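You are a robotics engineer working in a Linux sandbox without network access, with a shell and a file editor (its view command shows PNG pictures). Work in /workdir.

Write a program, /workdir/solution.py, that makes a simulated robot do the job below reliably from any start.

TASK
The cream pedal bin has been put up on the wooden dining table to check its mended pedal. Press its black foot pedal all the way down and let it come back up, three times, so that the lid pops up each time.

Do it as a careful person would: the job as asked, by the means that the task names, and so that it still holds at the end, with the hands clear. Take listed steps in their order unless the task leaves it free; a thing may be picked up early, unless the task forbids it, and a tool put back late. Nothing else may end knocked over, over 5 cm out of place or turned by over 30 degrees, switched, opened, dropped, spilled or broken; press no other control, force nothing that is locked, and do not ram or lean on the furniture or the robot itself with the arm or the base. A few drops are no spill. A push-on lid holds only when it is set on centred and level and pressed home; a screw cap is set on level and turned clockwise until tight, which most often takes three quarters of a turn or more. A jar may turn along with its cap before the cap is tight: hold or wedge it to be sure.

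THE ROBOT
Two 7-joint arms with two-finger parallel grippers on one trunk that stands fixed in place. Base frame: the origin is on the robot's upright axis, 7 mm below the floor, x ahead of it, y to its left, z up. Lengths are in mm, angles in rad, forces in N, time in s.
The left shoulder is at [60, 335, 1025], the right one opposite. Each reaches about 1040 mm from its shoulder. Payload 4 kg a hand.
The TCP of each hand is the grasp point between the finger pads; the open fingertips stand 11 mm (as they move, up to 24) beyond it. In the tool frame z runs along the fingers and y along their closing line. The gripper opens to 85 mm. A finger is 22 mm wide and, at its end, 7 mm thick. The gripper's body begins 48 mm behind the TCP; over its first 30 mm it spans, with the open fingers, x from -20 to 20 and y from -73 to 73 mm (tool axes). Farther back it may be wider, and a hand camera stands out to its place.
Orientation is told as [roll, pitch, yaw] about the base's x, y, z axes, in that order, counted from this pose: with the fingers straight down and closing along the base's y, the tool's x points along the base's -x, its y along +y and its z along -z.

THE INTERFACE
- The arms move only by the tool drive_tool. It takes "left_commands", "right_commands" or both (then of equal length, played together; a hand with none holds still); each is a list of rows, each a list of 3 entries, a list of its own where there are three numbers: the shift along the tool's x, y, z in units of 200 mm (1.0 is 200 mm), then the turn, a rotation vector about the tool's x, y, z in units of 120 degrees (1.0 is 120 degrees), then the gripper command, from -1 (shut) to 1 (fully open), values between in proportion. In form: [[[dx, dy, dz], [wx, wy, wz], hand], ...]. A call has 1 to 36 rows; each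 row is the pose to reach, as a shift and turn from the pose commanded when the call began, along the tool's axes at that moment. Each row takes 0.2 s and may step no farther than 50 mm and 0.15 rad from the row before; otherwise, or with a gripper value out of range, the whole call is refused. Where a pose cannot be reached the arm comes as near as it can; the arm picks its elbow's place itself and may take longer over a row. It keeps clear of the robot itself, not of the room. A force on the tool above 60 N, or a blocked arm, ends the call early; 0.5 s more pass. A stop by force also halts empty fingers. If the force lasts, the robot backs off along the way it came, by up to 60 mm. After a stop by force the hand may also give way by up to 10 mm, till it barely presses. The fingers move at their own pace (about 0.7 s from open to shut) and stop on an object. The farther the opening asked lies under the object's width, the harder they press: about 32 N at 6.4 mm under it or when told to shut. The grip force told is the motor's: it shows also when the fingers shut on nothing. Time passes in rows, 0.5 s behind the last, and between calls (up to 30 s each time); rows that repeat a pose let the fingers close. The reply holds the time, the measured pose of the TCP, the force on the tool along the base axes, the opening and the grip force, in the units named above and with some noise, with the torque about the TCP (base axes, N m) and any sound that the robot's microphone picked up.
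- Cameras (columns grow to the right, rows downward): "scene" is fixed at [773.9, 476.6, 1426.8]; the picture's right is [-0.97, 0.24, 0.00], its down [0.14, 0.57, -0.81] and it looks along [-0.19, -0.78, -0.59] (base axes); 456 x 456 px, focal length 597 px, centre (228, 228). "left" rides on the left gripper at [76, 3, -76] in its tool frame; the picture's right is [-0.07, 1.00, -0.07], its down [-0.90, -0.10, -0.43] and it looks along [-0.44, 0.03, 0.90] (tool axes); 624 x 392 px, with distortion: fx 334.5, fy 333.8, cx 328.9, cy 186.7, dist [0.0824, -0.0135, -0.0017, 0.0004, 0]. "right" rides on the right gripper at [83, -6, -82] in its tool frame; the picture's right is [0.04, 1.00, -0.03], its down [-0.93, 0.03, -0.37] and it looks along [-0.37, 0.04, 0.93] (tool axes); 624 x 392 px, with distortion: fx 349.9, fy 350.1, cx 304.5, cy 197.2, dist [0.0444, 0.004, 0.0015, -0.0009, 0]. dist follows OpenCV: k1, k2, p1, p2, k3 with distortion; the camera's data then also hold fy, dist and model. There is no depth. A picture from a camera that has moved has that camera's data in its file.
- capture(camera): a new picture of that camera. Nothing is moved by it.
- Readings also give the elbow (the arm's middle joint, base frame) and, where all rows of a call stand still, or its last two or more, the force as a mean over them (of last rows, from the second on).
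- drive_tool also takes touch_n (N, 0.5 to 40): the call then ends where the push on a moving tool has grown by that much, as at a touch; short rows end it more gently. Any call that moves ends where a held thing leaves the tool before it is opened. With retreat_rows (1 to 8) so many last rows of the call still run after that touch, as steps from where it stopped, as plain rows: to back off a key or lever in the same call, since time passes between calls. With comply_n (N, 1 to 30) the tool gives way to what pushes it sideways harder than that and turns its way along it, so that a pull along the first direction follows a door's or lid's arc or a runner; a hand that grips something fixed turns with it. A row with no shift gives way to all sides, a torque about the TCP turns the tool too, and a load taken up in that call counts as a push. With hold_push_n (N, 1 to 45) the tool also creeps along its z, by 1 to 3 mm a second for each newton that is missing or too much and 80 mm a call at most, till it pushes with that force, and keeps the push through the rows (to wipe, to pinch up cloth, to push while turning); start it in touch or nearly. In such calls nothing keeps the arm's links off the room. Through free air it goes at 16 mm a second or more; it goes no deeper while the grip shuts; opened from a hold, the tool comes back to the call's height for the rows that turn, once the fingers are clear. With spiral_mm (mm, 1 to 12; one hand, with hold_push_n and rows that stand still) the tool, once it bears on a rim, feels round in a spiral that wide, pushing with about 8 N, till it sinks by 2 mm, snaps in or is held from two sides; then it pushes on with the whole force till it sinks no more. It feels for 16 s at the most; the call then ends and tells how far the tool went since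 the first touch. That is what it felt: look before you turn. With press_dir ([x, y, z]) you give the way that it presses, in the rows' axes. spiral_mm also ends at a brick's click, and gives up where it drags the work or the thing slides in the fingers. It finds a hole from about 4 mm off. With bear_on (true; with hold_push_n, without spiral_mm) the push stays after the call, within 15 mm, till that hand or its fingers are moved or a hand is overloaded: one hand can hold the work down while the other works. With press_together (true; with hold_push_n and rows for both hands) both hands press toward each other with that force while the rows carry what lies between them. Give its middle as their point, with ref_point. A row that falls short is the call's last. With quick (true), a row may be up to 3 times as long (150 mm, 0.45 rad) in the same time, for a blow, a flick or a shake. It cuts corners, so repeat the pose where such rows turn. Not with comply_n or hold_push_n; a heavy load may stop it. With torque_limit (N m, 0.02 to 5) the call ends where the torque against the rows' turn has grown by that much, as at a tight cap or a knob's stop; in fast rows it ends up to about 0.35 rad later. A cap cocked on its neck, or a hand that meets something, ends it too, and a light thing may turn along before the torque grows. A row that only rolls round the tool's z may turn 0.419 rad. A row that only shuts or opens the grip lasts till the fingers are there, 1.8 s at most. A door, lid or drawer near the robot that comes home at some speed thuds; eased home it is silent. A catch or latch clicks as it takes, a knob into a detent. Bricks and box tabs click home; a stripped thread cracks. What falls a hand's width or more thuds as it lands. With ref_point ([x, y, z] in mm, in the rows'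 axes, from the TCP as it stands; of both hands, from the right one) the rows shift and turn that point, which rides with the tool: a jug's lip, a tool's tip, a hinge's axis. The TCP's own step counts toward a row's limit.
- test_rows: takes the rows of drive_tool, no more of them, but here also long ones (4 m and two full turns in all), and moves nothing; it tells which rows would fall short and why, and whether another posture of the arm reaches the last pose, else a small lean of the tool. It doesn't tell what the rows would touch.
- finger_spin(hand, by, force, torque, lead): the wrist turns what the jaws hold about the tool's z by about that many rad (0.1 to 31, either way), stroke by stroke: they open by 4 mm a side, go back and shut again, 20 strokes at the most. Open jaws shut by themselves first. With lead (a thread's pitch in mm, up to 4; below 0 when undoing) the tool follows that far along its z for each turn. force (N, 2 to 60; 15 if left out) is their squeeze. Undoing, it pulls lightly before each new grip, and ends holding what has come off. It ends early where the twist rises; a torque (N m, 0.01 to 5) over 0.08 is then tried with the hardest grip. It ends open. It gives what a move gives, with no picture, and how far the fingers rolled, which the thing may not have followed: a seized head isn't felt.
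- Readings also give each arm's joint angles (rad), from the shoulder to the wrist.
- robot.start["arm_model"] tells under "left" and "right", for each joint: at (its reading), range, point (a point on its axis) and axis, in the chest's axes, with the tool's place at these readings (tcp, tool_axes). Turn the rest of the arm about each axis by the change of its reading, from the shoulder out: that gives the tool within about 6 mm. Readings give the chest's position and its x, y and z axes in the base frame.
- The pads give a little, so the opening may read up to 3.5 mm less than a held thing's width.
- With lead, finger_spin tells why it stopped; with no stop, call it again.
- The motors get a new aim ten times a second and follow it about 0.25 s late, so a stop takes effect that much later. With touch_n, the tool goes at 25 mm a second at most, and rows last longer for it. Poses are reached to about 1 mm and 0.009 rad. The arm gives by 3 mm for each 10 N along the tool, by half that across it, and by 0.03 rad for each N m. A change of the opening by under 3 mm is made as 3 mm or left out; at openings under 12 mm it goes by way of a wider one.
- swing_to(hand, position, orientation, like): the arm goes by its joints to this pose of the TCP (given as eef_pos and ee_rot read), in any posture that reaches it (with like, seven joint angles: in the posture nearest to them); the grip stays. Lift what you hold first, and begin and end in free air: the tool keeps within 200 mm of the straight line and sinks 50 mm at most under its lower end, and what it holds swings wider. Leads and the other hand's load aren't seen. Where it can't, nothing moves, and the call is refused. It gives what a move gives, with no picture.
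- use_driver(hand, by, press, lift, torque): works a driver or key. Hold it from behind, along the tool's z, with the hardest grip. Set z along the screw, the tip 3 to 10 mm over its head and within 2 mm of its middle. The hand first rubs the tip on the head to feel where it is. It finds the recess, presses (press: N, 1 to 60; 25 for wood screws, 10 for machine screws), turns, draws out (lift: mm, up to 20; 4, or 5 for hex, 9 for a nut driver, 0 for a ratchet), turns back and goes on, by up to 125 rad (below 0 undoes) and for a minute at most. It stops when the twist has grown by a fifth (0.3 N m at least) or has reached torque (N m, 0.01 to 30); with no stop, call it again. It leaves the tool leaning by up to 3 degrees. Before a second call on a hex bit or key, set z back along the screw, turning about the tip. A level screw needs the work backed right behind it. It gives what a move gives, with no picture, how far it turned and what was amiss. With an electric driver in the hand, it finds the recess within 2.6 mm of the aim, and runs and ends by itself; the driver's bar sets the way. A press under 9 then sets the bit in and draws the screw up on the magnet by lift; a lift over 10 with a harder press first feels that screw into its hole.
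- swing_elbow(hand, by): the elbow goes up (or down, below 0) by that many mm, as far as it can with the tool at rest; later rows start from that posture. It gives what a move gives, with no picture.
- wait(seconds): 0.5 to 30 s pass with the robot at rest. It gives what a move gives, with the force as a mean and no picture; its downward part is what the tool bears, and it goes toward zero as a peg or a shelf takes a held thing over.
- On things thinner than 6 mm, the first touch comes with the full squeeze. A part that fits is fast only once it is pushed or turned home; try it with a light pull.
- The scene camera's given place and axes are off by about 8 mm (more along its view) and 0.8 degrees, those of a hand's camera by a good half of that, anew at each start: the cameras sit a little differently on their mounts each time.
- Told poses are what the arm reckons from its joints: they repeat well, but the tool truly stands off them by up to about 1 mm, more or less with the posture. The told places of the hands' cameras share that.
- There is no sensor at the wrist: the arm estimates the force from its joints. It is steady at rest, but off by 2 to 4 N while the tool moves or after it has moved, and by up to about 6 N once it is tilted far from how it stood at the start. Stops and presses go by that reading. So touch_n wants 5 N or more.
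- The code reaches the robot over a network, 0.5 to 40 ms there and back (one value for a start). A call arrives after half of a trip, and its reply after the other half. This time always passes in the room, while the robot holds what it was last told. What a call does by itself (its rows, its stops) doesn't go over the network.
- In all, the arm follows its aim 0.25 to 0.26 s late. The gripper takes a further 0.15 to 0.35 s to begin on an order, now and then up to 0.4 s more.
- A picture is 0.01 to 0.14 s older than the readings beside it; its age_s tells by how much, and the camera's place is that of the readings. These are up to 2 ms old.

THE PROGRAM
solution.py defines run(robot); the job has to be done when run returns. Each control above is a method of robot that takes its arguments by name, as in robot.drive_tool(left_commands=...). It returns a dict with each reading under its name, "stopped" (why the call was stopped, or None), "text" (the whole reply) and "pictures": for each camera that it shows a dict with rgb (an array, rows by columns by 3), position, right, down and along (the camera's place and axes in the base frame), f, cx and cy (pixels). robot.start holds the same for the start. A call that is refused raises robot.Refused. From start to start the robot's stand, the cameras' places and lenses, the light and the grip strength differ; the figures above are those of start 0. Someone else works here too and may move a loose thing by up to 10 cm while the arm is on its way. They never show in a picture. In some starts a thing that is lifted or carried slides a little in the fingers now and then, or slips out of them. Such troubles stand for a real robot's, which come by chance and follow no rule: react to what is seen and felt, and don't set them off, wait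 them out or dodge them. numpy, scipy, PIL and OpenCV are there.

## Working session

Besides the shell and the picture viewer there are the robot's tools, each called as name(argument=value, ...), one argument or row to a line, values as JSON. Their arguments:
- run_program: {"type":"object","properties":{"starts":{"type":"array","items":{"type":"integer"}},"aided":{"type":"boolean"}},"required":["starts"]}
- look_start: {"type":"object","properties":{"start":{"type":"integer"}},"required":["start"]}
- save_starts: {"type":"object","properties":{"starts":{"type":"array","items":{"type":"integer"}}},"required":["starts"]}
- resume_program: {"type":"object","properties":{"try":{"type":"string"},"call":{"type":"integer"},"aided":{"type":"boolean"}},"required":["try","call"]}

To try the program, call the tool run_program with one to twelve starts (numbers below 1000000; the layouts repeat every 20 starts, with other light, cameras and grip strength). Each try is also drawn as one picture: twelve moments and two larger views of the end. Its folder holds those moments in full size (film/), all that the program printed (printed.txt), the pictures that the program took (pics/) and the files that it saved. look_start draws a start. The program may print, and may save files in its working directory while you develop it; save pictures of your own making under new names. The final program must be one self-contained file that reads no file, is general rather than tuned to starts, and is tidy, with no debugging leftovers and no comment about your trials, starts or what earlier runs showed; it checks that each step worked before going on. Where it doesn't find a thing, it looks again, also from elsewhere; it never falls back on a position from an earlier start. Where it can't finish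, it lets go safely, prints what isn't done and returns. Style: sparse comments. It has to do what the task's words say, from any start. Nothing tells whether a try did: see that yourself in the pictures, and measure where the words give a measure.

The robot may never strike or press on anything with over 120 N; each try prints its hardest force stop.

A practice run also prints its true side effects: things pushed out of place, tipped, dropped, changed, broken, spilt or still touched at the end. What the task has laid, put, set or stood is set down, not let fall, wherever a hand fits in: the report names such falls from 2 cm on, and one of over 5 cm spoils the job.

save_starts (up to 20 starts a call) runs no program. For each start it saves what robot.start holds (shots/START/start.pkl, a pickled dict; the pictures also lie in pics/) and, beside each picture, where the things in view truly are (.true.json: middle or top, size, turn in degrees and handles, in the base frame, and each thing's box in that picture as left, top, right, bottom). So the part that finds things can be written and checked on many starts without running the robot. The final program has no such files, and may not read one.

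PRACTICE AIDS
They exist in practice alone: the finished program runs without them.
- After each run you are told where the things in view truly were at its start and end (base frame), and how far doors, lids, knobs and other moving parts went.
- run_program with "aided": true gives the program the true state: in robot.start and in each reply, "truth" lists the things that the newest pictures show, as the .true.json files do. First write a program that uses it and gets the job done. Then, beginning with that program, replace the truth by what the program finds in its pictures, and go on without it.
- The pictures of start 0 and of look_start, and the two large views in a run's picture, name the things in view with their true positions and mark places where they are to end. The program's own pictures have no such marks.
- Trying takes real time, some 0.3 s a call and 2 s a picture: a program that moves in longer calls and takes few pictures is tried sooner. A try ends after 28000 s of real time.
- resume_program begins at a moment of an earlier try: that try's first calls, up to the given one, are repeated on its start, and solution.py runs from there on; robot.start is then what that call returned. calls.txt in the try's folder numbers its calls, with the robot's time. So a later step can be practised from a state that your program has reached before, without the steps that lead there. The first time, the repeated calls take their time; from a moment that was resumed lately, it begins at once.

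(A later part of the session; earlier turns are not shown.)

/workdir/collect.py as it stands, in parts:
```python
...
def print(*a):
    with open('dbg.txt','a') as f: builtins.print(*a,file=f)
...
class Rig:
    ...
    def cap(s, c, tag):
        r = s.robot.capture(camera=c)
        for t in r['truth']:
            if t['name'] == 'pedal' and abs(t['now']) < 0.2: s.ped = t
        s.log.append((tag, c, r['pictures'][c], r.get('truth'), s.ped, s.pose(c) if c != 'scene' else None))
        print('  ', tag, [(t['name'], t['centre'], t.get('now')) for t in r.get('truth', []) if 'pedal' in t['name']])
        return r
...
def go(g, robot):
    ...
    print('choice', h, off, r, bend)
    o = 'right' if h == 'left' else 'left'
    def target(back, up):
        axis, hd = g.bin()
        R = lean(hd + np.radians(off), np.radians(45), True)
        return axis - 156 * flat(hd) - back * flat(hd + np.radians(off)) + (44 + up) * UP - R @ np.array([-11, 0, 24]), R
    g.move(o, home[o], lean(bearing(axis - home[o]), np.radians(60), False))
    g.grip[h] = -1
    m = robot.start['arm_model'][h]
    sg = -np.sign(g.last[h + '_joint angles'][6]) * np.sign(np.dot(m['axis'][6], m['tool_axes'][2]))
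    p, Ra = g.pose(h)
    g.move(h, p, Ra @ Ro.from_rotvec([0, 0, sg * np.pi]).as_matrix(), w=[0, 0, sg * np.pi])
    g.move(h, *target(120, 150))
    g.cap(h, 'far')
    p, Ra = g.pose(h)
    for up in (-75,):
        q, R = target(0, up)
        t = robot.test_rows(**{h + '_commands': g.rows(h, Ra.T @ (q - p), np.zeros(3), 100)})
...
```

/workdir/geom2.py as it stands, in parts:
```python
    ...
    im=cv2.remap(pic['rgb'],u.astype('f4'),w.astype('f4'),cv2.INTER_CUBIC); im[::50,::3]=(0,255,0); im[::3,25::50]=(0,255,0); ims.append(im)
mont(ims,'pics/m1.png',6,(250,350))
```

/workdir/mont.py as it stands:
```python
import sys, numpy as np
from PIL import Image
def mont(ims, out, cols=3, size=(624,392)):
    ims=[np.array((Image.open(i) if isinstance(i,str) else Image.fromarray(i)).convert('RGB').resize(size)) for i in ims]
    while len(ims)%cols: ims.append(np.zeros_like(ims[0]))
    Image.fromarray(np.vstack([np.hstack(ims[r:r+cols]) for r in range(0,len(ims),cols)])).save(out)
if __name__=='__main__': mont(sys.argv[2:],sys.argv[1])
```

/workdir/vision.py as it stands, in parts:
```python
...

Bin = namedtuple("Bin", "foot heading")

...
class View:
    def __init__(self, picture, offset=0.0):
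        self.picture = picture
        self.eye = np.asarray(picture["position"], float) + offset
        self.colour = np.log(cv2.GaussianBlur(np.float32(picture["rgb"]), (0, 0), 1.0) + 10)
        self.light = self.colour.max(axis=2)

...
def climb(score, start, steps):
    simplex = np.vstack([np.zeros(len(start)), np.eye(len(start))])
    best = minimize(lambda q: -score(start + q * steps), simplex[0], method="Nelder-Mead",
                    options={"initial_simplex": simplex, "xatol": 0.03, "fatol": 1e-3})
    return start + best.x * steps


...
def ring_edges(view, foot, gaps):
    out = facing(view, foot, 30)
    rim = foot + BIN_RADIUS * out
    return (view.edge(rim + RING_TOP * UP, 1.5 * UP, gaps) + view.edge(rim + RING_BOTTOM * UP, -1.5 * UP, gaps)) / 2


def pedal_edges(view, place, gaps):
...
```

```bash
cd /workdir; cat > solution.py <<'EOF'
"""Press the pedal of a pedal bin all the way down and let it up again, three times.

Both hand cameras look for the bin's black foot ring. One hand then presses the
pedal with shut fingers, leaning away from the bin, while the other watches the lid.
"""
from collections import namedtuple

import cv2
import numpy as np
from scipy.ndimage import map_coordinates
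from scipy.optimize import minimize
from scipy.spatial.transform import Rotation

PRESSES = 3
ATTEMPTS = 4
UP = np.array([0.0, 0.0, 1.0])

# The robot (mm).
SHOULDERS = {"left": np.array([60.0, 335.0, 1025.0]), "right": np.array([60.0, -335.0, 1025.0])}
FINGERS_DOWN = np.diag([-1.0, 1.0, -1.0])
FINGER_TIP = np.array([-11.0, 0.0, 24.0])
WRIST = np.array([0.0, 0.0, -310.0])
EASY_REACH, FULL_REACH = 670.0, 725.0
REST_HEIGHT = 1090.0

# The bin's shape (mm), from the middle of its foot.
BIN_RADIUS = 124.0
RING_BOTTOM, RING_TOP = 3.0, 28.0
PEDAL_OUT, PEDAL_TOP, PEDAL_THICK = 150.0, 44.0, 10.0
PEDAL_HALF_DEPTH, PEDAL_HALF_WIDTH, PEDAL_CORNER = 24.0, 47.5, 12.0
HINGE_HEIGHT = 349.0

TABLE_HEIGHTS = np.arange(690.0, 831.0, 10.0)
COARSE, FINE = (3.0, 6.0, 9.0), (0.7, 1.5, 3.0)

PRESS_OUT = 156.0
PRESS_TILT = np.radians(45)
HOVER = 20.0
# Stops on the way in: distance back, height over the pedal, allowed change of the estimate.
STATIONS = ((120.0, 150.0, 50.0), (40.0, 70.0, 15.0), (0.0, HOVER, 8.0))
MIN_STROKE = 18.0
STOP_RISE_N, MAX_PUSH_N = 9.0, 52.0
LID_UP_DEGREES = 55

# heading points from the pedal to the bin's axis.
Bin = namedtuple("Bin", "foot heading")


class Setback(Exception):
    pass


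def flat(angle):
    return np.stack([np.cos(angle), np.sin(angle), np.zeros_like(angle)], -1)


def bearing(vector):
    return np.arctan2(vector[..., 1], vector[..., 0])


def wrap(angle):
    return (angle + np.pi) % (2 * np.pi) - np.pi


def grid(*axes):
    return np.stack(np.meshgrid(*axes, indexing="ij"), -1).reshape(-1, len(axes))


def lean(heading, tilt, roll=0.0):
    """Tool axes with the fingers tilted toward a heading; a roll of pi puts the camera on top."""
    return Rotation.from_euler("ZYZ", [heading, -tilt, roll]).as_matrix() @ FINGERS_DOWN


def press_point(place):
    return place.foot - PRESS_OUT * flat(place.heading) + PEDAL_TOP * UP


def press_pose(place, skew, back, height):
    heading = place.heading + skew
    axes = lean(heading, PRESS_TILT, np.pi)
    return press_point(place) - back * flat(heading) + height * UP - axes @ FINGER_TIP, axes


def best_stance(place, hands):
    """The hand, and its skew against the pedal's heading, that presses most comfortably."""
    options = []
    for hand in hands:
        for skew in np.radians(np.arange(-50, 51, 10)):
            tcp, axes = press_pose(place, skew, 0.0, -60.0)
            arm = tcp + axes @ WRIST - SHOULDERS[hand]
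            reach = np.linalg.norm(arm)
            bend = wrap(place.heading + skew - bearing(arm))
            if reach < FULL_REACH:
                options.append((3 * skew ** 2 + bend ** 2 + max(0.0, reach - EASY_REACH) / 25, hand, skew))
    if not options:
        raise Setback("the pedal is out of reach")
    return min(options)[1:]


class View:
    """A picture that is read at points of the base frame."""

    def __init__(self, picture, offset=0.0):
        self.picture = picture
        self.eye = np.asarray(picture["position"], float) + offset
        self.colour = np.log(cv2.GaussianBlur(np.float32(picture["rgb"]), (0, 0), 1.0) + 10)
        self.light = self.colour.max(axis=2)

    def sample(self, points, image=None):
        pic = self.picture
        rays = points - self.eye
        depth = np.maximum(rays @ pic["along"], 1e-3)
        x, y = rays @ pic["right"] / depth, rays @ pic["down"] / depth
        k1, k2, p1, p2, k3 = pic.get("dist", np.zeros(5))
        r2 = x * x + y * y
        gain = 1 + r2 * (k1 + r2 * (k2 + r2 * k3))
        u = pic["cx"] + pic["f"] * (x * gain + 2 * p1 * x * y + p2 * (r2 + 2 * x * x))
        v = pic["cy"] + pic.get("fy", pic["f"]) * (y * gain + 2 * p2 * x * y + p1 * (r2 + 2 * y * y))
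        pixels = np.where(r2 < 2, [v, u], -1.0)
        return map_coordinates(self.light if image is None else image, pixels, order=1, cval=np.nan)

    def edge(self, points, to_light, gaps):
        """How well the points lie on a step from dark to light, from -1 to 1."""
        steps = np.reshape(gaps, (-1, 1, 1)) * to_light
        return contrast(self.sample(points + steps), self.sample(points - steps)).mean()


def contrast(light, dark):
    return np.nan_to_num(np.tanh(2 * (light - dark)))


def climb(score, start, steps):
    simplex = np.vstack([np.zeros(len(start)), np.eye(len(start))])
    best = minimize(lambda q: -score(start + q * steps), simplex[0], method="Nelder-Mead",
                    options={"initial_simplex": simplex, "xatol": 0.03, "fatol": 1e-3})
    return start + best.x * steps


def facing(view, feet, count):
    """Outward directions on the side of the bin that the camera sees."""
    to_eye = view.eye - feet
    span = np.arccos(BIN_RADIUS / np.maximum(np.hypot(to_eye[..., 0], to_eye[..., 1]), BIN_RADIUS))
    return flat(bearing(to_eye)[..., None] + span[..., None] * np.linspace(-0.8, 0.8, count))


def ring_match(view, feet):
    """How well each foot shows a dark ring between a light wall and a light table."""
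    out = facing(view, feet, 9)
    rim = feet[..., None, :] + BIN_RADIUS * out
    ring = view.sample(rim + (RING_BOTTOM + RING_TOP) / 2 * UP)
    around = np.minimum.reduce([view.sample(rim + step) for step in (25 * out, 55 * UP, 95 * UP)])
    return contrast(around, ring).mean(axis=-1)


def ring_edges(view, foot, gaps):
    rim = foot + BIN_RADIUS * facing(view, foot, 30)
    return (view.edge(rim + RING_TOP * UP, 1.5 * UP, gaps) + view.edge(rim + RING_BOTTOM * UP, -1.5 * UP, gaps)) / 2


def pedal_edges(view, place, gaps):
    along, one = np.linspace(-1, 1, 8), np.ones(8)
    outline = np.vstack([np.column_stack([PEDAL_HALF_DEPTH * one, (PEDAL_HALF_WIDTH - PEDAL_CORNER) * along]),
                         np.column_stack([(PEDAL_HALF_DEPTH - PEDAL_CORNER) * along, PEDAL_HALF_WIDTH * one])])
    normals = np.repeat(np.eye(2), 8, axis=0)
    axes = flat(place.heading + np.array([0, np.pi / 2]))
    points = place.foot - PEDAL_OUT * axes[0] + np.vstack([outline, -outline]) @ axes
    out = np.vstack([normals, -normals]) @ axes
    side_seen = np.sum(out * (view.eye - points), axis=1) > 0
    points[:, 2] += PEDAL_TOP - PEDAL_THICK * np.where(side_seen, 0.8, 0.2)
    return view.edge(points, out, gaps)


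def bin_edges(view, place, gaps):
    return ring_edges(view, place.foot, gaps) + pedal_edges(view, place, gaps)


def refine(view, place):
    pose = np.append(place.foot, place.heading)
    for gaps in (COARSE, FINE):
        pose = climb(lambda q: bin_edges(view, Bin(q[:3], q[3]), gaps), pose, np.array([3, 3, 3, 0.02]))
    return Bin(pose[:3], pose[3])


def search_near(view, foot, radius):
    span = np.arange(-radius, radius + 1, 5.0)
    feet = foot + grid(span, span, np.arange(-20, 21, 10.0))
    foot = feet[np.argmax(ring_match(view, feet))]
    foot = climb(lambda q: ring_edges(view, q, COARSE), foot, np.full(3, 3.0))
    turned = (Bin(foot, heading) for heading in np.radians(np.arange(-180, 180, 2)))
    return max(turned, key=lambda place: pedal_edges(view, place, COARSE))


def best_fit(guesses):
    """The best place that its picture bears out among (view, place) guesses, or None."""
    fits = []
    for view, guess in guesses:
        place = refine(view, guess)
        ring, pedal = ring_edges(view, place.foot, [3.0]), pedal_edges(view, place, [3.0])
        if ring > 0.25 and pedal > 0.35 and ring + pedal > 0.85:
            fits.append((ring + pedal, place))
    return max(fits, key=lambda fit: fit[0])[1] if fits else None


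def find_bin(views, direction):
    spots = grid(np.arange(550, 1300, 10.0), np.arange(-550, 551, 10.0)) @ flat(direction + np.array([0, np.pi / 2]))
    scores = np.array([sum(ring_match(view, spots + z * UP) for view in views) for z in TABLE_HEIGHTS])
    level, spot = np.unravel_index(np.argmax(scores), scores.shape)
    foot = spots[spot] + TABLE_HEIGHTS[level] * UP
    return best_fit((view, search_near(view, foot, 30)) for view in views if ring_match(view, foot) > 0.6)


def track_bin(view, place):
    return best_fit([(view, place), (view, search_near(view, place.foot, 140))])


def mount_error(view, tcp, axes):
    """Where the camera truly sits against its told place (tool axes), from the shut fingers' outline."""
    edges = [(11.5, z, 1, 0) for z in (-9, -6, -3, 0)] + [(5.5, z, -1, 0) for z in (-12, -6, 0, 4)]
    edges += [(y, 8.3, 0, 1.6) for y in (7, 7.7, 8.4, 9)] + [(y, -17, 0, 1.6) for y in (2, 3, 4)]
    edges += [(-y, z, -dy, dz) for y, z, dy, dz in edges]
    points = np.array([(11, y, z) for y, z, _, _ in edges])
    to_light = np.array([(0, dy, dz) for _, _, dy, dz in edges]) @ axes.T

    def score(shift, gaps=(0.3, 0.7, 1.5)):
        return view.edge(tcp + (points - shift) @ axes.T, to_light, gaps)

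    span = np.arange(-15, 15.1, 1.5)
    across = np.array([view.picture["right"], view.picture["down"]]) @ axes
    shift = max(grid(span, span) @ across, key=lambda s: score(s, (1.5, 2.5)))
    shift = climb(score, shift, np.full(3, 2.0))
    return shift if score(shift) > 0.5 and np.linalg.norm(shift) < 22 else np.zeros(3)


def lid_angle(shut, now, place):
    """The lid's angle in degrees, from where two pictures differ; 0 if no raised lid shows."""
    change = now.colour - shut.colour
    change = np.tanh(8 * np.abs(change - np.median(change, axis=(0, 1))).max(axis=2))
    back, side = flat(place.heading), flat(place.heading + np.pi / 2)
    hinge = place.foot + BIN_RADIUS * back + HINGE_HEIGHT * UP
    around = np.linspace(-2.2, 2.2, 25)[:, None]

    def score(degrees):
        forward = np.sin(np.radians(degrees)) * UP - np.cos(np.radians(degrees)) * back
        out = np.cos(around) * forward + np.sin(around) * side
        inside, outside = (now.sample(hinge + BIN_RADIUS * (forward + r * out), change) for r in (0.8, 1.3))
        return np.nan_to_num(inside).mean() - np.nan_to_num(outside).mean()

    angles = np.arange(8, 95, 2)
    scores = np.array([score(angle) for angle in angles])
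    return float(angles[scores > 0.85 * scores.max()].mean()) if scores.max() > 0.25 else 0.0


class Arms:
    def __init__(self, robot):
        self.robot = robot
        self.reading = robot.start
        self.grip = dict.fromkeys(SHOULDERS, 1.0)
        self.roll = dict.fromkeys(SHOULDERS, 0.0)
        self.mount = {hand: np.zeros(3) for hand in SHOULDERS}
        self.rest = {hand: np.append(self.pose(hand)[0][:2], REST_HEIGHT) for hand in SHOULDERS}
        self.sight = {hand: robot.start["pictures"][hand]["along"] @ self.pose(hand)[1] for hand in SHOULDERS}

    def pose(self, hand):
        turn = Rotation.from_euler("xyz", self.reading[f"{hand}_ee_rot"])
        return np.array(self.reading[f"{hand}_eef_pos"], float), turn.as_matrix() @ FINGERS_DOWN

    def tip_height(self, hand):
        tcp, axes = self.pose(hand)
        return (tcp + axes @ FINGER_TIP)[2]

    def force(self, hand):
        return np.array(self.reading.get(f"{hand}_mean force", self.reading[f"{hand}_wrist_force"]))

    def look(self, hand):
        picture = self.robot.capture(camera=hand)["pictures"][hand]
        return View(picture, self.pose(hand)[1] @ self.mount[hand])

    def drive(self, hand, shifts, turn=(0.0, 0.0, 0.0), **options):
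        """Pass through shifts (base axes) while turning evenly (tool axes); False if stopped."""
        axes = self.pose(hand)[1]
        step = np.divide(turn, len(shifts) * np.radians(120))
        rows = [[(shift @ axes / 200).tolist(), (step * k).tolist(), self.grip[hand]]
                for k, shift in enumerate(shifts, 1)]
        self.reading = self.robot.drive_tool(**{f"{hand}_commands": rows + rows[-1:] * 2}, **options)
        return not self.reading["stopped"]

    def nudge(self, hand, shift, step):
        count = int(np.clip(np.ceil(np.linalg.norm(shift) / step), 1, 34))
        return self.drive(hand, np.linspace(0, shift, count + 1)[1:])

    def move(self, hand, goal, goal_axes, around=None, **options):
        """Go to a pose through free air, straight or on an arc round an upright axis."""
        tcp, axes = self.pose(hand)
        turn = Rotation.from_matrix(axes.T @ goal_axes).as_rotvec()

        def path(count):
            line = np.linspace(tcp, goal, count + 1)
            if around is not None:
                a, b = tcp - around, goal - around
                angles = bearing(a) + np.linspace(0, wrap(bearing(b) - bearing(a)), count + 1)
                radii = np.linspace(np.hypot(*a[:2]), np.hypot(*b[:2]), count + 1)
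                line[:, :2] = (around + radii[:, None] * flat(angles))[:, :2]
            return line

        length = np.linalg.norm(np.diff(path(20), axis=0), axis=1).sum()
        count = int(np.clip(np.ceil(max(length / 30, np.linalg.norm(turn) / 0.12)), 1, 34))
        if not self.drive(hand, path(count)[1:] - tcp, turn, **options):
            raise Setback(f"the {hand} hand was stopped on its way")

    def is_at(self, hand, goal, goal_axes):
        tcp, axes = self.pose(hand)
        return np.linalg.norm(tcp - goal) < 6 and Rotation.from_matrix(axes.T @ goal_axes).magnitude() < 0.07

    def aim(self, hand, tcp, heading, dip):
        """Point the camera along a heading, dipped below the level."""
        x, y, z = self.sight[hand]
        self.move(hand, tcp, lean(heading - np.arcsin(y), np.pi / 2 - dip + np.arctan2(x, z)))

    def flip(self, hand):
        """Roll half a turn toward the middle of the last joint's range, or back again."""
        model = self.robot.start["arm_model"][hand]
        wound = self.reading[f"{hand}_joint angles"][6] * np.dot(model["axis"][6], model["tool_axes"][2])
        roll = -self.roll[hand] or -np.copysign(np.pi, wound)
        if not self.drive(hand, np.zeros((12, 3)), (0.0, 0.0, roll)):
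            raise Setback(f"the {hand} hand could not roll")
        self.roll[hand] += roll

    def park(self, hand, around=None):
        self.move(hand, self.rest[hand], lean(0.0, 0.0, self.roll[hand]), around)


class Job:
    def __init__(self, robot):
        self.arms = Arms(robot)
        self.done = 0
        self.lid_unseen = 0
        self.place = self.hand = self.watcher = None
        self.skew = 0.0

    def attempt(self):
        self.survey()
        self.take_stance()
        station = 0
        while self.done < PRESSES:
            self.approach(station)
            self.press()
            station = len(STATIONS) - 1

    def survey(self):
        arms = self.arms
        for hand in SHOULDERS:
            if arms.roll[hand]:
                arms.grip[hand] = 1.0
                arms.flip(hand)
        ahead = bearing(sum(arms.rest.values()))
        for swing, dip in ((0.0, 0.5), (0.0, 0.75), (0.4, 0.55), (-0.4, 0.55)):
            for hand, tcp in arms.rest.items():
                arms.aim(hand, tcp, bearing(950 * flat(ahead + swing) - tcp), dip)
            place = find_bin([arms.look(hand) for hand in SHOULDERS], ahead + swing)
            if place:
                self.place = place
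                return
        raise Setback("the bin's pedal was not found")

    def take_stance(self):
        arms = self.arms
        self.hand, self.skew = best_stance(self.place, SHOULDERS)
        self.watcher = "left" if self.hand == "right" else "right"
        aside = arms.rest[self.watcher] + [0, 60 * np.sign(SHOULDERS[self.watcher][1]), 0]
        arms.aim(self.watcher, aside, bearing(self.place.foot - aside), 0.05)
        arms.grip[self.hand] = -1.0
        arms.park(self.hand)
        arms.flip(self.hand)

    def approach(self, station):
        """Close in on the pedal, looking at each stop and starting over if the bin is elsewhere."""
        arms, hand = self.arms, self.hand
        for _ in range(12):
            if station == 0:
                self.skew = best_stance(self.place, [hand])[1]
            goal = press_pose(self.place, self.skew, *STATIONS[station][:2])
            care = {"touch_n": 12} if station else {"around": self.place.foot}
            arms.move(hand, *goal, **care)
            if not arms.is_at(hand, *goal):
                raise Setback(f"the {hand} hand did not reach the pedal")
            if not arms.mount[hand].any():
                arms.mount[hand] = mount_error(arms.look(hand), *arms.pose(hand))
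            seen = track_bin(arms.look(hand), self.place)
            if not seen and station == 0:
                raise Setback("the pedal was lost from sight")
            steady = seen and np.linalg.norm(press_point(seen) - press_point(self.place)) < STATIONS[station][2]
            self.place = seen or self.place
            station = station + 1 if steady else 0
            if station == len(STATIONS):
                return
        raise Setback("the pedal's place could not be confirmed")

    def press(self):
        shut = self.arms.look(self.watcher)
        bottomed, clicked = self.push_down()
        lid = lid_angle(shut, self.arms.look(self.watcher), self.place)
        lid_up = lid > LID_UP_DEGREES
        pressed = bottomed + clicked + lid_up >= 2
        if pressed:
            self.done += 1
            self.lid_unseen += not lid_up
            print(f"Press {self.done}: end stop felt {bottomed}, click heard {clicked}, lid at {lid:.0f} degrees.")
        self.let_up(shut)
        if not pressed:
            raise Setback("the pedal did not go all the way down")

    def push_down(self):
        """Push until the force rises with no more travel; tells (end stop felt, click heard)."""
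        arms, hand = self.arms, self.hand
        idle = arms.force(hand)
        top = press_point(self.place)[2]
        shift = (top - MIN_STROKE - arms.tip_height(hand)) * UP
        trail, clicked = [], False
        for _ in range(16):
            moving = arms.nudge(hand, shift, 7)
            clicked |= "click" in str(arms.reading.get("heard"))
            depth, force = top - arms.tip_height(hand), arms.force(hand) - idle
            stiff = any(depth - d < 1 and force[2] - f > STOP_RISE_N for d, f in trail)
            if (stiff and depth > MIN_STROKE) or force[2] > MAX_PUSH_N or depth > PEDAL_TOP or not moving:
                return bool(MIN_STROKE < depth < PEDAL_TOP - PEDAL_THICK / 2), clicked
            trail.append((depth, force[2]))
            # Giving way sideways keeps the bin from being shoved along.
            shift = np.append(0.15 * force[:2], -6.0)
        return False, clicked

    def let_up(self, shut):
        arms, hand = self.arms, self.hand
        hover = press_pose(self.place, self.skew, 0.0, HOVER)[0]
        # The loaded arm gives, so one lift falls short.
        for _ in range(4):
            way = hover - arms.pose(hand)[0]
            if way[2] < 5:
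                break
            arms.nudge(hand, way, 4)
        else:
            raise Setback("the hand did not come off the pedal")
        for _ in range(5):
            if lid_angle(shut, arms.look(self.watcher), self.place) == 0:
                return
            arms.robot.wait(seconds=1.0)
        raise Setback("the lid was not seen to shut again")

    def withdraw(self):
        arms, hand = self.arms, self.hand
        if hand is None:
            return
        tcp, axes = arms.pose(hand)
        rise = press_point(self.place)[2] + STATIONS[0][1] - arms.tip_height(hand)
        if rise > 10:
            arms.move(hand, tcp + rise * (UP + 0.8 * flat(bearing(tcp - self.place.foot))), axes)
        arms.park(hand, self.place.foot)
        self.hand = None


def run(robot):
    job = Job(robot)
    for _ in range(ATTEMPTS):
        try:
            job.attempt()
        except (Setback, robot.Refused) as trouble:
            print(f"Setback: {trouble}.")
        try:
            job.withdraw()
        except (Setback, robot.Refused) as trouble:
            print(f"The hand is not fully withdrawn: {trouble}.")
            break
        if job.done == PRESSES:
            break
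    if job.done < PRESSES:
        print(f"Not done: the pedal was pressed {job.done} of {PRESSES} times.")
    elif job.lid_unseen:
        print(f"The pedal was pressed {PRESSES} times, but in {job.lid_unseen} the lid was not seen to pop up.")
    else:
        print(f"The pedal was pressed {PRESSES} times and the lid popped up each time.")
EOF
cat > ev.py <<'EOF'
import pickle,glob,time,sys,numpy as np
from solution import *
np.set_printoptions(precision=1,suppress=True,linewidth=200)
rng=np.random.default_rng(0)
def err(b,ped):
    if b is None: return None
    c=np.array(ped['centre']); hd=bearing(np.array(ped['pivot'])-c)
    d=b.foot-150*flat(b.heading)+39*UP-c
    return np.array([d@flat(hd),d@flat(hd+np.pi/2),d[2],np.degrees(wrap(b.heading-hd))])
def sc(v,b): return '%.2f/%.2f'%(ring_edges(v,b.foot,(3,)),pedal_edges(v,b,(3,)))
if __name__=='__main__':
  for d in sorted(glob.glob('runs/00[34]_*')):
    L=pickle.load(open(d+'/log.pkl','rb')); ped=L[0][4]
    vs=[View(L[i][2]) for i in (0,1)]
    t=time.time()
    b=find_bin(vs,bearing(L[0][5][0]+L[1][5][0]))
    print(d[5:],'%.1fs'%(time.time()-t),err(b,ped),[sc(v,refine(v,search_near(v,b.foot,30))) for v in vs])
    sh=mount_error(View(L[2][2]),*L[2][5]); o='    '
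    for i in (2,3,4):
        v=View(L[i][2],L[i][5][1]@sh)
        b=track_bin(v,b)
        res=[0,0,0]
        for k in range(8):
            g=Bin(b.foot+rng.uniform(10,100)*flat(rng.uniform(0,7))+rng.normal()*4*UP,b.heading+rng.normal()*.1)
            r=track_bin(v,g); e=err(r,ped)
            j=1 if e is None else 0 if np.abs(e).max()<8 else 2
            res[j]+=1
            if j==2: print('   FALSE',i,e,sc(v,r))
        o+=f' {err(b,ped)} {sc(v,b)} {res}'
    sh=[View(l[2]) for l in L if l[0]=='shut']; op=[View(l[2]) for l in L if l[0]=='open']
    print(o,lid_angle(sh[0],op[0],b),lid_angle(sh[0],sh[1],b))
EOF
python3 ev.py
```

```text
003_start5 1.2s [10.6 -1.2 -7.1 -0.6] ['0.68/0.39', '0.89/0.70']
     [ 1.3 -2.9  2.  -0. ] 0.46/0.81 [6, 2, 0] [ 2.6 -1.6 -0.9 -0.3] 0.44/0.80 [1, 7, 0] [ 1.1 -1.2 -0.8 -0. ] 0.53/0.57 [0, 8, 0] 70.0 0.0Traceback (most recent call last):
  File "/workdir/ev.py", line 17, in <module>
    print(d[5:],'%.1fs'%(time.time()-t),err(b,ped),[sc(v,refine(v,search_near(v,b.foot,30))) for v in vs])
                                                                                ^^^^^^
AttributeError: 'NoneType' object has no attribute 'foot'
```

```bash
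cd /workdir; cat > ev2.py <<'EOF'
from ev import *
for d in sorted(glob.glob('runs/00[34]_*'))[:6]:
    L=pickle.load(open(d+'/log.pkl','rb')); ped=L[0][4]
    c=np.array(ped['centre']); hd=bearing(np.array(ped['pivot'])-c); b=Bin(c+150*flat(hd)-39*UP,hd)
    sh=mount_error(View(L[2][2]),*L[2][5])
    for i in (2,3,4):
        v=View(L[i][2],L[i][5][1]@sh)
        span=np.arange(-140,141,5.); feet=b.foot+[2,2,2]+grid(span,span,np.arange(-20,21,10.)); m=ring_match(v,feet)
        g=search_near(v,b.foot+[2,2,2],140)
        print(d,i,feet[m.argmax()]-b.foot,'%.2f %.2f'%(m.max(),ring_match(v,b.foot)),g.foot-b.foot,err(g,ped))
EOF
python3 ev2.py
```

```text
runs/003_start5 2 [-3. -3. 12.] 0.63 0.50 [-2.9 -2.3  8.7] [ 0.3 -5.8  8.7  0.8]
runs/003_start5 3 [-53. 122. -18.] 1.00 0.44 [-26.3 108.9 175.7] [ 132.3  163.9  175.7 -125.2]
runs/003_start5 4 [ -8. 102.  -8.] 1.00 0.35 [ -8.1 106.7 -11.2] [-40.6 -58.  -11.2  48.8]
runs/003_start9 2 [-3.  2. 12.] 0.65 0.53 [-2.   2.5  8.2] [-1.3  2.6  8.2  0.2]
runs/003_start9 3 [-123. -128.   22.] 0.99 0.52 [-132.  -142.2   79.8] [  44.8   36.5   79.8 -113.8]
runs/003_start9 4 [-123. -118.   12.] 0.96 0.69 [-119.6 -114.8  -12.9] [  78.3   52.3  -12.9 -119.8]
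runs/004_start1 2 [  7.   2. -18.] 0.62 0.61 [-1.3 -1.9  7.6] [-2.1 -1.2  7.6  0.1]
runs/004_start1 3 [-128.   -3.   22.] 0.73 0.46 [-126.1   -4.2   24.6] [-91.2 -15.9  24.6  30.1]
runs/004_start1 4 [-108. -133.  -18.] 0.99 0.45 [-104.7 -136.2    7.3] [  83.8 -183.9    7.3  128.1]
runs/004_start12 2 [-3. -3.  2.] 0.64 0.52 [-5.5 -1.1  7.6] [-4.6 -0.8  7.6 -0.9]
runs/004_start12 3 [-118.  142.    2.] 0.99 0.41 [-113.8  142.1   28.6] [ 105.9  180.6   28.6 -140.9]
runs/004_start12 4 [-128.  142.   22.] 0.98 0.24 [-126.8  139.2   24.6] [-54.7 -68.   24.6  77.1]
runs/004_start13 2 [ 2.  7. -8.] 0.56 0.33 [-2.1  4.7  3.7] [-1.   5.8  3.7 -0.3]
runs/004_start13 3 [-103.  -68.  -18.] 0.98 0.32 [-85.8 -70.9 163.5] [-81.   20.  163.5 -28.3]
runs/004_start13 4 [-108. -113.   -8.] 0.99 0.14 [-109.3 -111.5   -5.5] [-72.3  32.9  -5.5 -52.3]
runs/004_start14 2 [ 7. -3. -8.] 0.68 0.53 [ 2.6  3.6 11.8] [-1.6  5.5 11.8 -0.5]
runs/004_start14 3 [-63.  97. -18.] 1.00 0.42 [-58.8  93.9  23.2] [-103.9  -44.1   23.2   17.5]
runs/004_start14 4 [-38.  57. -18.] 1.00 0.46 [-43.5  55.5 -12.3] [-66.  -41.8 -12.3  13.5]
```

```bash
cd /workdir; cat > ev3.py <<'EOF'
from ev import *
from mont import mont
data=[];ims=[]
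for d in sorted(glob.glob('runs/00[34]_*')):
    L=pickle.load(open(d+'/log.pkl','rb')); ped=L[0][4]
    c=np.array(ped['centre']); hd=bearing(np.array(ped['pivot'])-c); b=Bin(c+150*flat(hd)-39*UP,hd)
    sh=mount_error(View(L[2][2]),*L[2][5])
    for i in ([0] if L[2][1]=='left' else [1])+[2,3,4]:
        data.append((View(L[i][2],L[i][5][1]@sh),b,i))
    ims.append(L[2][2]['rgb'][0:240,150:490])
def s(q,sg):
    t=0
    for v,b,i in data:
        out=facing(v,b.foot,30); t+=v.edge(b.foot+q[0]*out+q[1]*UP,sg*(UP-out)*.75,FINE)
    return t/len(data)
for sg,z in((1,28),(-1,3)):
    q=climb(lambda q:s(q,sg),np.array([124.,z]),np.array([2,2.])); print(q,s(q,sg),s([124,z],sg))
mont(ims[:6],'pics/m1.png',3,(595,420))
EOF
python3 ev3.py
```

```text
[124.4  30.4] 0.54593694 0.54020214
[125.3   4.6] 0.25387052 0.23594056
```

View /workdir/pics/m1.png

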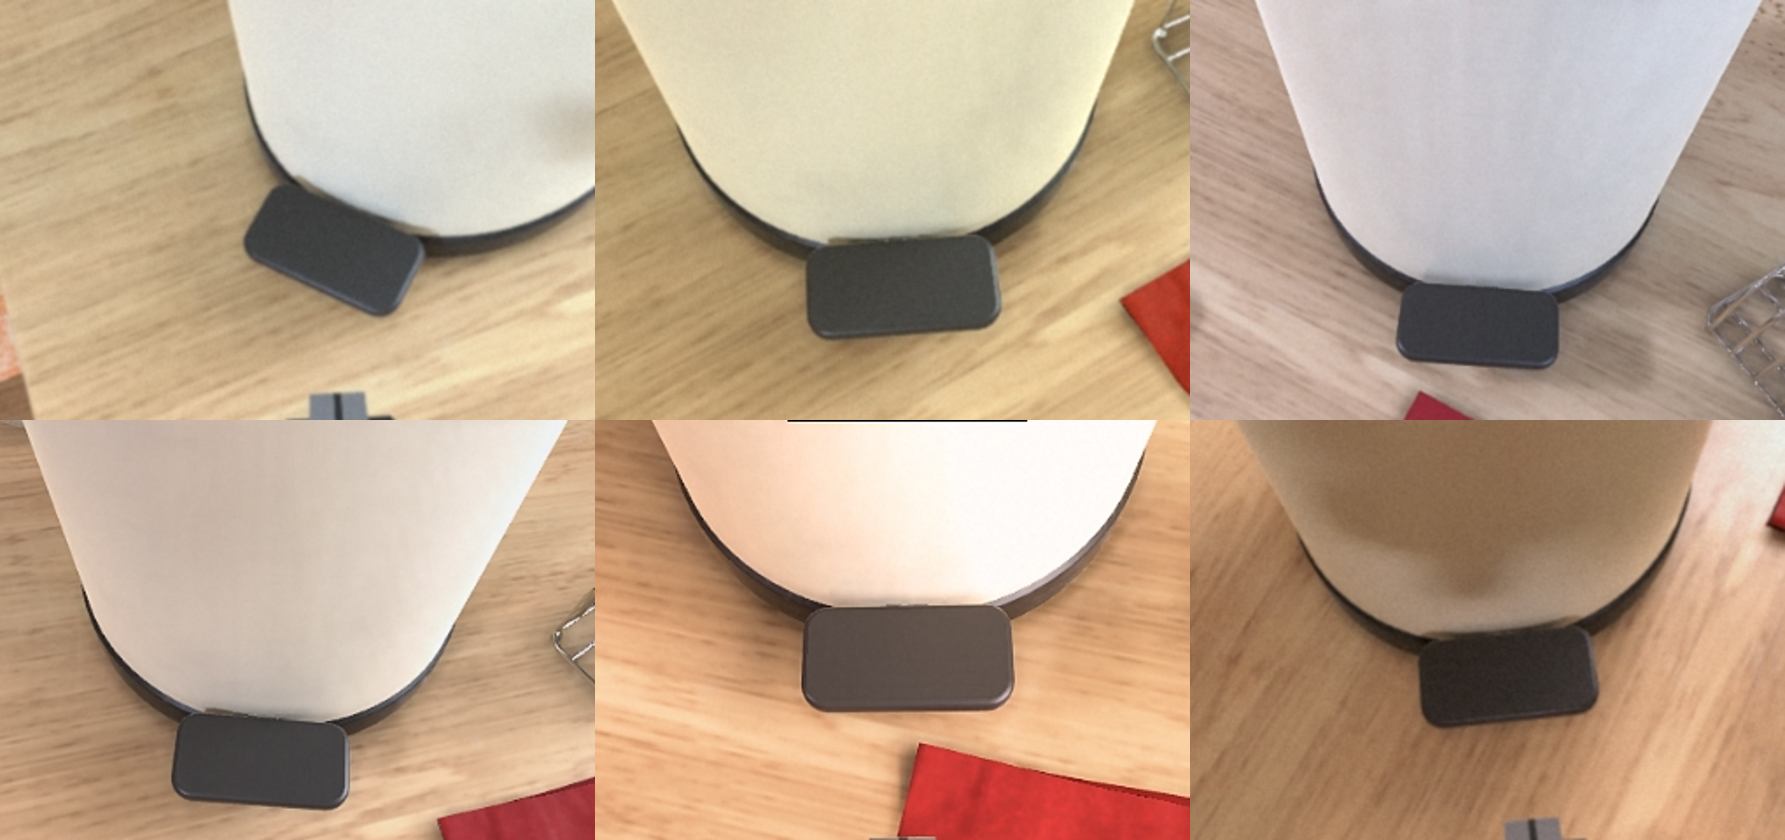

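```bash
cd /workdir; python3 - <<'EOF'
s=open('solution.py').read()
s=s.replace("""BIN_RADIUS = 124.0
RING_BOTTOM, RING_TOP = 3.0, 28.0
""","""BIN_RADIUS = 124.5
RING_RADIUS, RING_BOTTOM, RING_TOP = 126.0, 5.0, 30.0
""")
s=s.replace("""    span = np.arccos(BIN_RADIUS / np.maximum(np.hypot(to_eye[..., 0], to_eye[..., 1]), BIN_RADIUS))
""","""    span = np.arccos(BIN_RADIUS / np.maximum(np.hypot(to_eye[..., 0], to_eye[..., 1]), 1.6 * BIN_RADIUS))
""")
s=s.replace("""    rim = feet[..., None, :] + BIN_RADIUS * out
""","""    rim = feet[..., None, :] + RING_RADIUS * out
""")
s=s.replace("""    rim = foot + BIN_RADIUS * facing(view, foot, 30)
    return (view.edge(rim + RING_TOP * UP, 1.5 * UP, gaps) + view.edge(rim + RING_BOTTOM * UP, -1.5 * UP, gaps)) / 2
""","""    out = facing(view, foot, 30)
    upper = view.edge(foot + BIN_RADIUS * out + RING_TOP * UP, 0.8 * (UP - out), gaps)
    lower = view.edge(foot + RING_RADIUS * out + RING_BOTTOM * UP, 0.8 * (out - UP), gaps)
    return (upper + lower) / 2
""")
open('solution.py','w').write(s)
s=open('ev.py').read()
s=s.replace("    print(d[5:],","    c=np.array(ped['centre']); hd=bearing(np.array(ped['pivot'])-c); tb=Bin(c+150*flat(hd)-39*UP,hd)\n    print(d[5:],").replace("search_near(v,b.foot,30))) for v in vs])","search_near(v,tb.foot,30)))+str(err(refine(v,search_near(v,tb.foot,30)),ped)) for v in vs]); b=b or tb")
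open('ev.py','w').write(s)
EOF
python3 ev.py
```

```text
003_start5 1.1s [11.7  2.6 -9.1 -1.5] ['0.66/0.39[-11.1   6.3   3.8  -3.5]', '0.89/0.70[11.6  2.4 -9.  -1.5]']
   FALSE 4 [ 1.3 -3.7  8.1  0.9] 0.75/0.55
     [ 2.1 -2.5  0.5 -0.1] 0.60/0.82 [8, 0, 0] [ 2.8 -1.7 -0.3 -0.3] 0.65/0.80 [8, 0, 0] [ 1.6 -1.2 -0.4  0. ] 0.71/0.59 [7, 0, 1] 70.0 0.0
003_start9 0.9s None ['0.59/0.43[ -5.  -10.9   6.3   3.5]', '0.77/0.33[12.9 25.8 -9.7 -3.3]']
     [ 2.5  2.9 -4.4  0.1] 0.57/0.87 [8, 0, 0] [ 1.2  0.6 -0.5  0.4] 0.64/0.80 [8, 0, 0] [ 0.6  0.4 -0.1  0.3] 0.72/0.67 [8, 0, 0] 68.0 0.0
004_start1 1.0s [ 2.4 -9.1  1.4  1.1] ['0.81/0.68[ 2.4 -9.1  1.4  1.1]', '0.64/0.36[ 0.6  5.1 -4.3 -4. ]']
     [ 0.1 -0.4  0.3 -0.2] 0.60/0.88 [8, 0, 0] [ 1.4 -0.2  0.1 -0.1] 0.62/0.73 [8, 0, 0] [ 0.8 -0.2  1.5 -0.3] 0.64/0.71 [4, 4, 0] 55.142857142857146 0.0
004_start12 0.9s [ 30.5  40.7 -24.5  -8.2] ['0.69/0.33[ 24.6  79.5   7.8 -34.2]', '0.83/0.50[ 30.5  40.7 -24.5  -8.2]']
   FALSE 4 [-1.8 -4.7  9.5  0.9] 0.77/0.41
   FALSE 4 [-1.7 -4.6  9.8  0.9] 0.77/0.42
     [-0.3 -1.3 -5.7 -0.6] 0.59/0.90 [8, 0, 0] [-0.1 -0.7 -5.7 -0.6] 0.63/0.84 [8, 0, 0] [-0.2 -0.7 -4.  -0.6] 0.67/0.61 [6, 0, 2] 72.0 0.0
004_start13 1.0s [-32.6  27.7  14.1  -4.3] ['0.66/0.45[-33.   28.2  14.7  -3.9]', '0.70/0.39[-2.4 -3.   4.  -3. ]']
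     [-1.   3.8  0.3  0.7] 0.54/0.88 [8, 0, 0] [ 0.3  1.5 -0.6  0.4] 0.58/0.82 [8, 0, 0] [-0.3  0.7  0.   0.7] 0.62/0.69 [4, 4, 0] 64.875 0.0
004_start14 1.0s [ -3.2   7.8 -11.2  -1.1] ['0.63/0.51[ -8.3 -16.1   0.8   2.2]', '0.92/0.71[ -3.2   7.9 -11.3  -1.1]']
     [ 1.9  3.4 -0.4  0.3] 0.62/0.88 [8, 0, 0] [ 2.1  2.4 -0.7  0.4] 0.65/0.77 [8, 0, 0] [ 1.2  1.1 -1.1  0.5] 0.72/0.75 [8, 0, 0] 67.0 0.0
004_start16 1.1s None ['0.70/0.25[  7.3  52.6   4.8 -21.5]', '0.71/0.28[102.6 -16.5 -76.1  25.1]']
     [-0.8  1.2 -0.4  0.4] 0.57/0.89 [8, 0, 0] [ 0.8  0.6 -0.2  0.7] 0.62/0.87 [8, 0, 0] [0.  0.2 0.9 0.4] 0.66/0.69 [5, 3, 0] 70.0 0.0
004_start17 1.0s None ['0.71/0.25[  7.6  61.6  -2.1 -23.3]', '0.77/0.22[ 103.4 -129.8  -12.9   65.2]']
     [ 2.2  0.4 -3.1 -0.2] 0.57/0.86 [8, 0, 0] [ 2.3  0.7 -4.6 -0.3] 0.58/0.77 [7, 1, 0] [ 1.3  0.9 -3.7 -0.1] 0.66/0.67 [7, 1, 0] 70.22222222222223 0.0
004_start18 1.0s [-3.8  7.8 -4.8 -1.4] ['0.57/0.57[17.6 11.1 -6.4 -4.7]', '0.91/0.68[-3.8  7.8 -4.8 -1.4]']
     [-1.1  1.  -1.8 -0.2] 0.58/0.87 [8, 0, 0] [-0.2  0.7 -1.1 -0.2] 0.63/0.84 [8, 0, 0] [-0.6  0.3 -0.1 -0. ] 0.69/0.69 [7, 1, 0] 0.0 0.0
004_start2 1.0s [12.6 20.7 -9.7 -5.1] ['0.73/0.34[ 28.4  79.9  -3.1 -34.3]', '0.70/0.52[ 13.2  21.4 -10.4  -5.1]']
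     [-0.6  1.8  0.1  0.1] 0.58/0.87 [8, 0, 0] [0.2 1.4 0.2 0.2] 0.63/0.76 [8, 0, 0] [0.4 0.7 0.1 0.2] 0.70/0.62 [6, 2, 0] 67.0 0.0
004_start3 1.0s [ 180.9   23.5 -143.7   23.1] ['0.68/0.29[ 42.6  83.7 -14.5 -35.4]', '0.64/0.40[ 181.1   23.6 -143.9   23.1]']
     [-2.1 -1.2  0.4 -0.2] 0.58/0.87 [8, 0, 0] [-0.8 -0.9  0.5 -0.1] 0.62/0.72 [8, 0, 0] [ 0.8  0.6 -4.5 -0.5] 0.69/0.61 [8, 0, 0] 73.0 0.0
004_start7 0.9s [ 1.6 -2.3 -1.4 -0.5] ['0.58/0.66[-2.4  4.3  8.3 -2.1]', '0.92/0.84[ 1.6 -2.3 -1.3 -0.5]']
   FALSE 2 [ -1.2   0.6 -10.6  -0.8] 0.61/0.88
   FALSE 2 [ -1.2   0.6 -10.7  -0.8] 0.61/0.88
   FALSE 2 [ -1.2   0.6 -10.6  -0.8] 0.61/0.88
   FALSE 2 [ -1.2   0.7 -10.6  -0.8] 0.61/0.88
   FALSE 2 [ -1.2   0.6 -10.7  -0.8] 0.61/0.88
   FALSE 2 [ -1.3   0.6 -10.5  -0.8] 0.61/0.88
   FALSE 2 [ -1.2   0.6 -10.6  -0.8] 0.61/0.88
   FALSE 2 [ -1.2   0.6 -10.7  -0.8] 0.61/0.88
     [ -1.    0.6 -11.1  -0.8] 0.61/0.88 [0, 0, 8] [-1.7 -0.3 -3.4 -0.4] 0.69/0.89 [8, 0, 0] [-1.8  0.  -2.9 -0.3] 0.69/0.63 [8, 0, 0] 8.0 0.0
```

```bash
cd /workdir; cat > ev4.py <<'EOF'
from ev import *
from mont import mont
ims=[]
for s in (1,18,7):
    L=pickle.load(open(f'runs/004_start{s}/log.pkl','rb'))
    a=[View(l[2]) for l in L if l[0]=='shut'][0]; b=[View(l[2]) for l in L if l[0]=='open'][0]
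    change = b.colour - a.colour
    change = np.tanh(8 * np.abs(change - np.median(change, axis=(0, 1))).max(axis=2))
    ims+=[a.picture['rgb'],b.picture['rgb'],np.uint8(change*255)]
mont(ims,'pics/m1.png',3,(468,294))
EOF
python3 ev4.py
```

```text
(no output)
```

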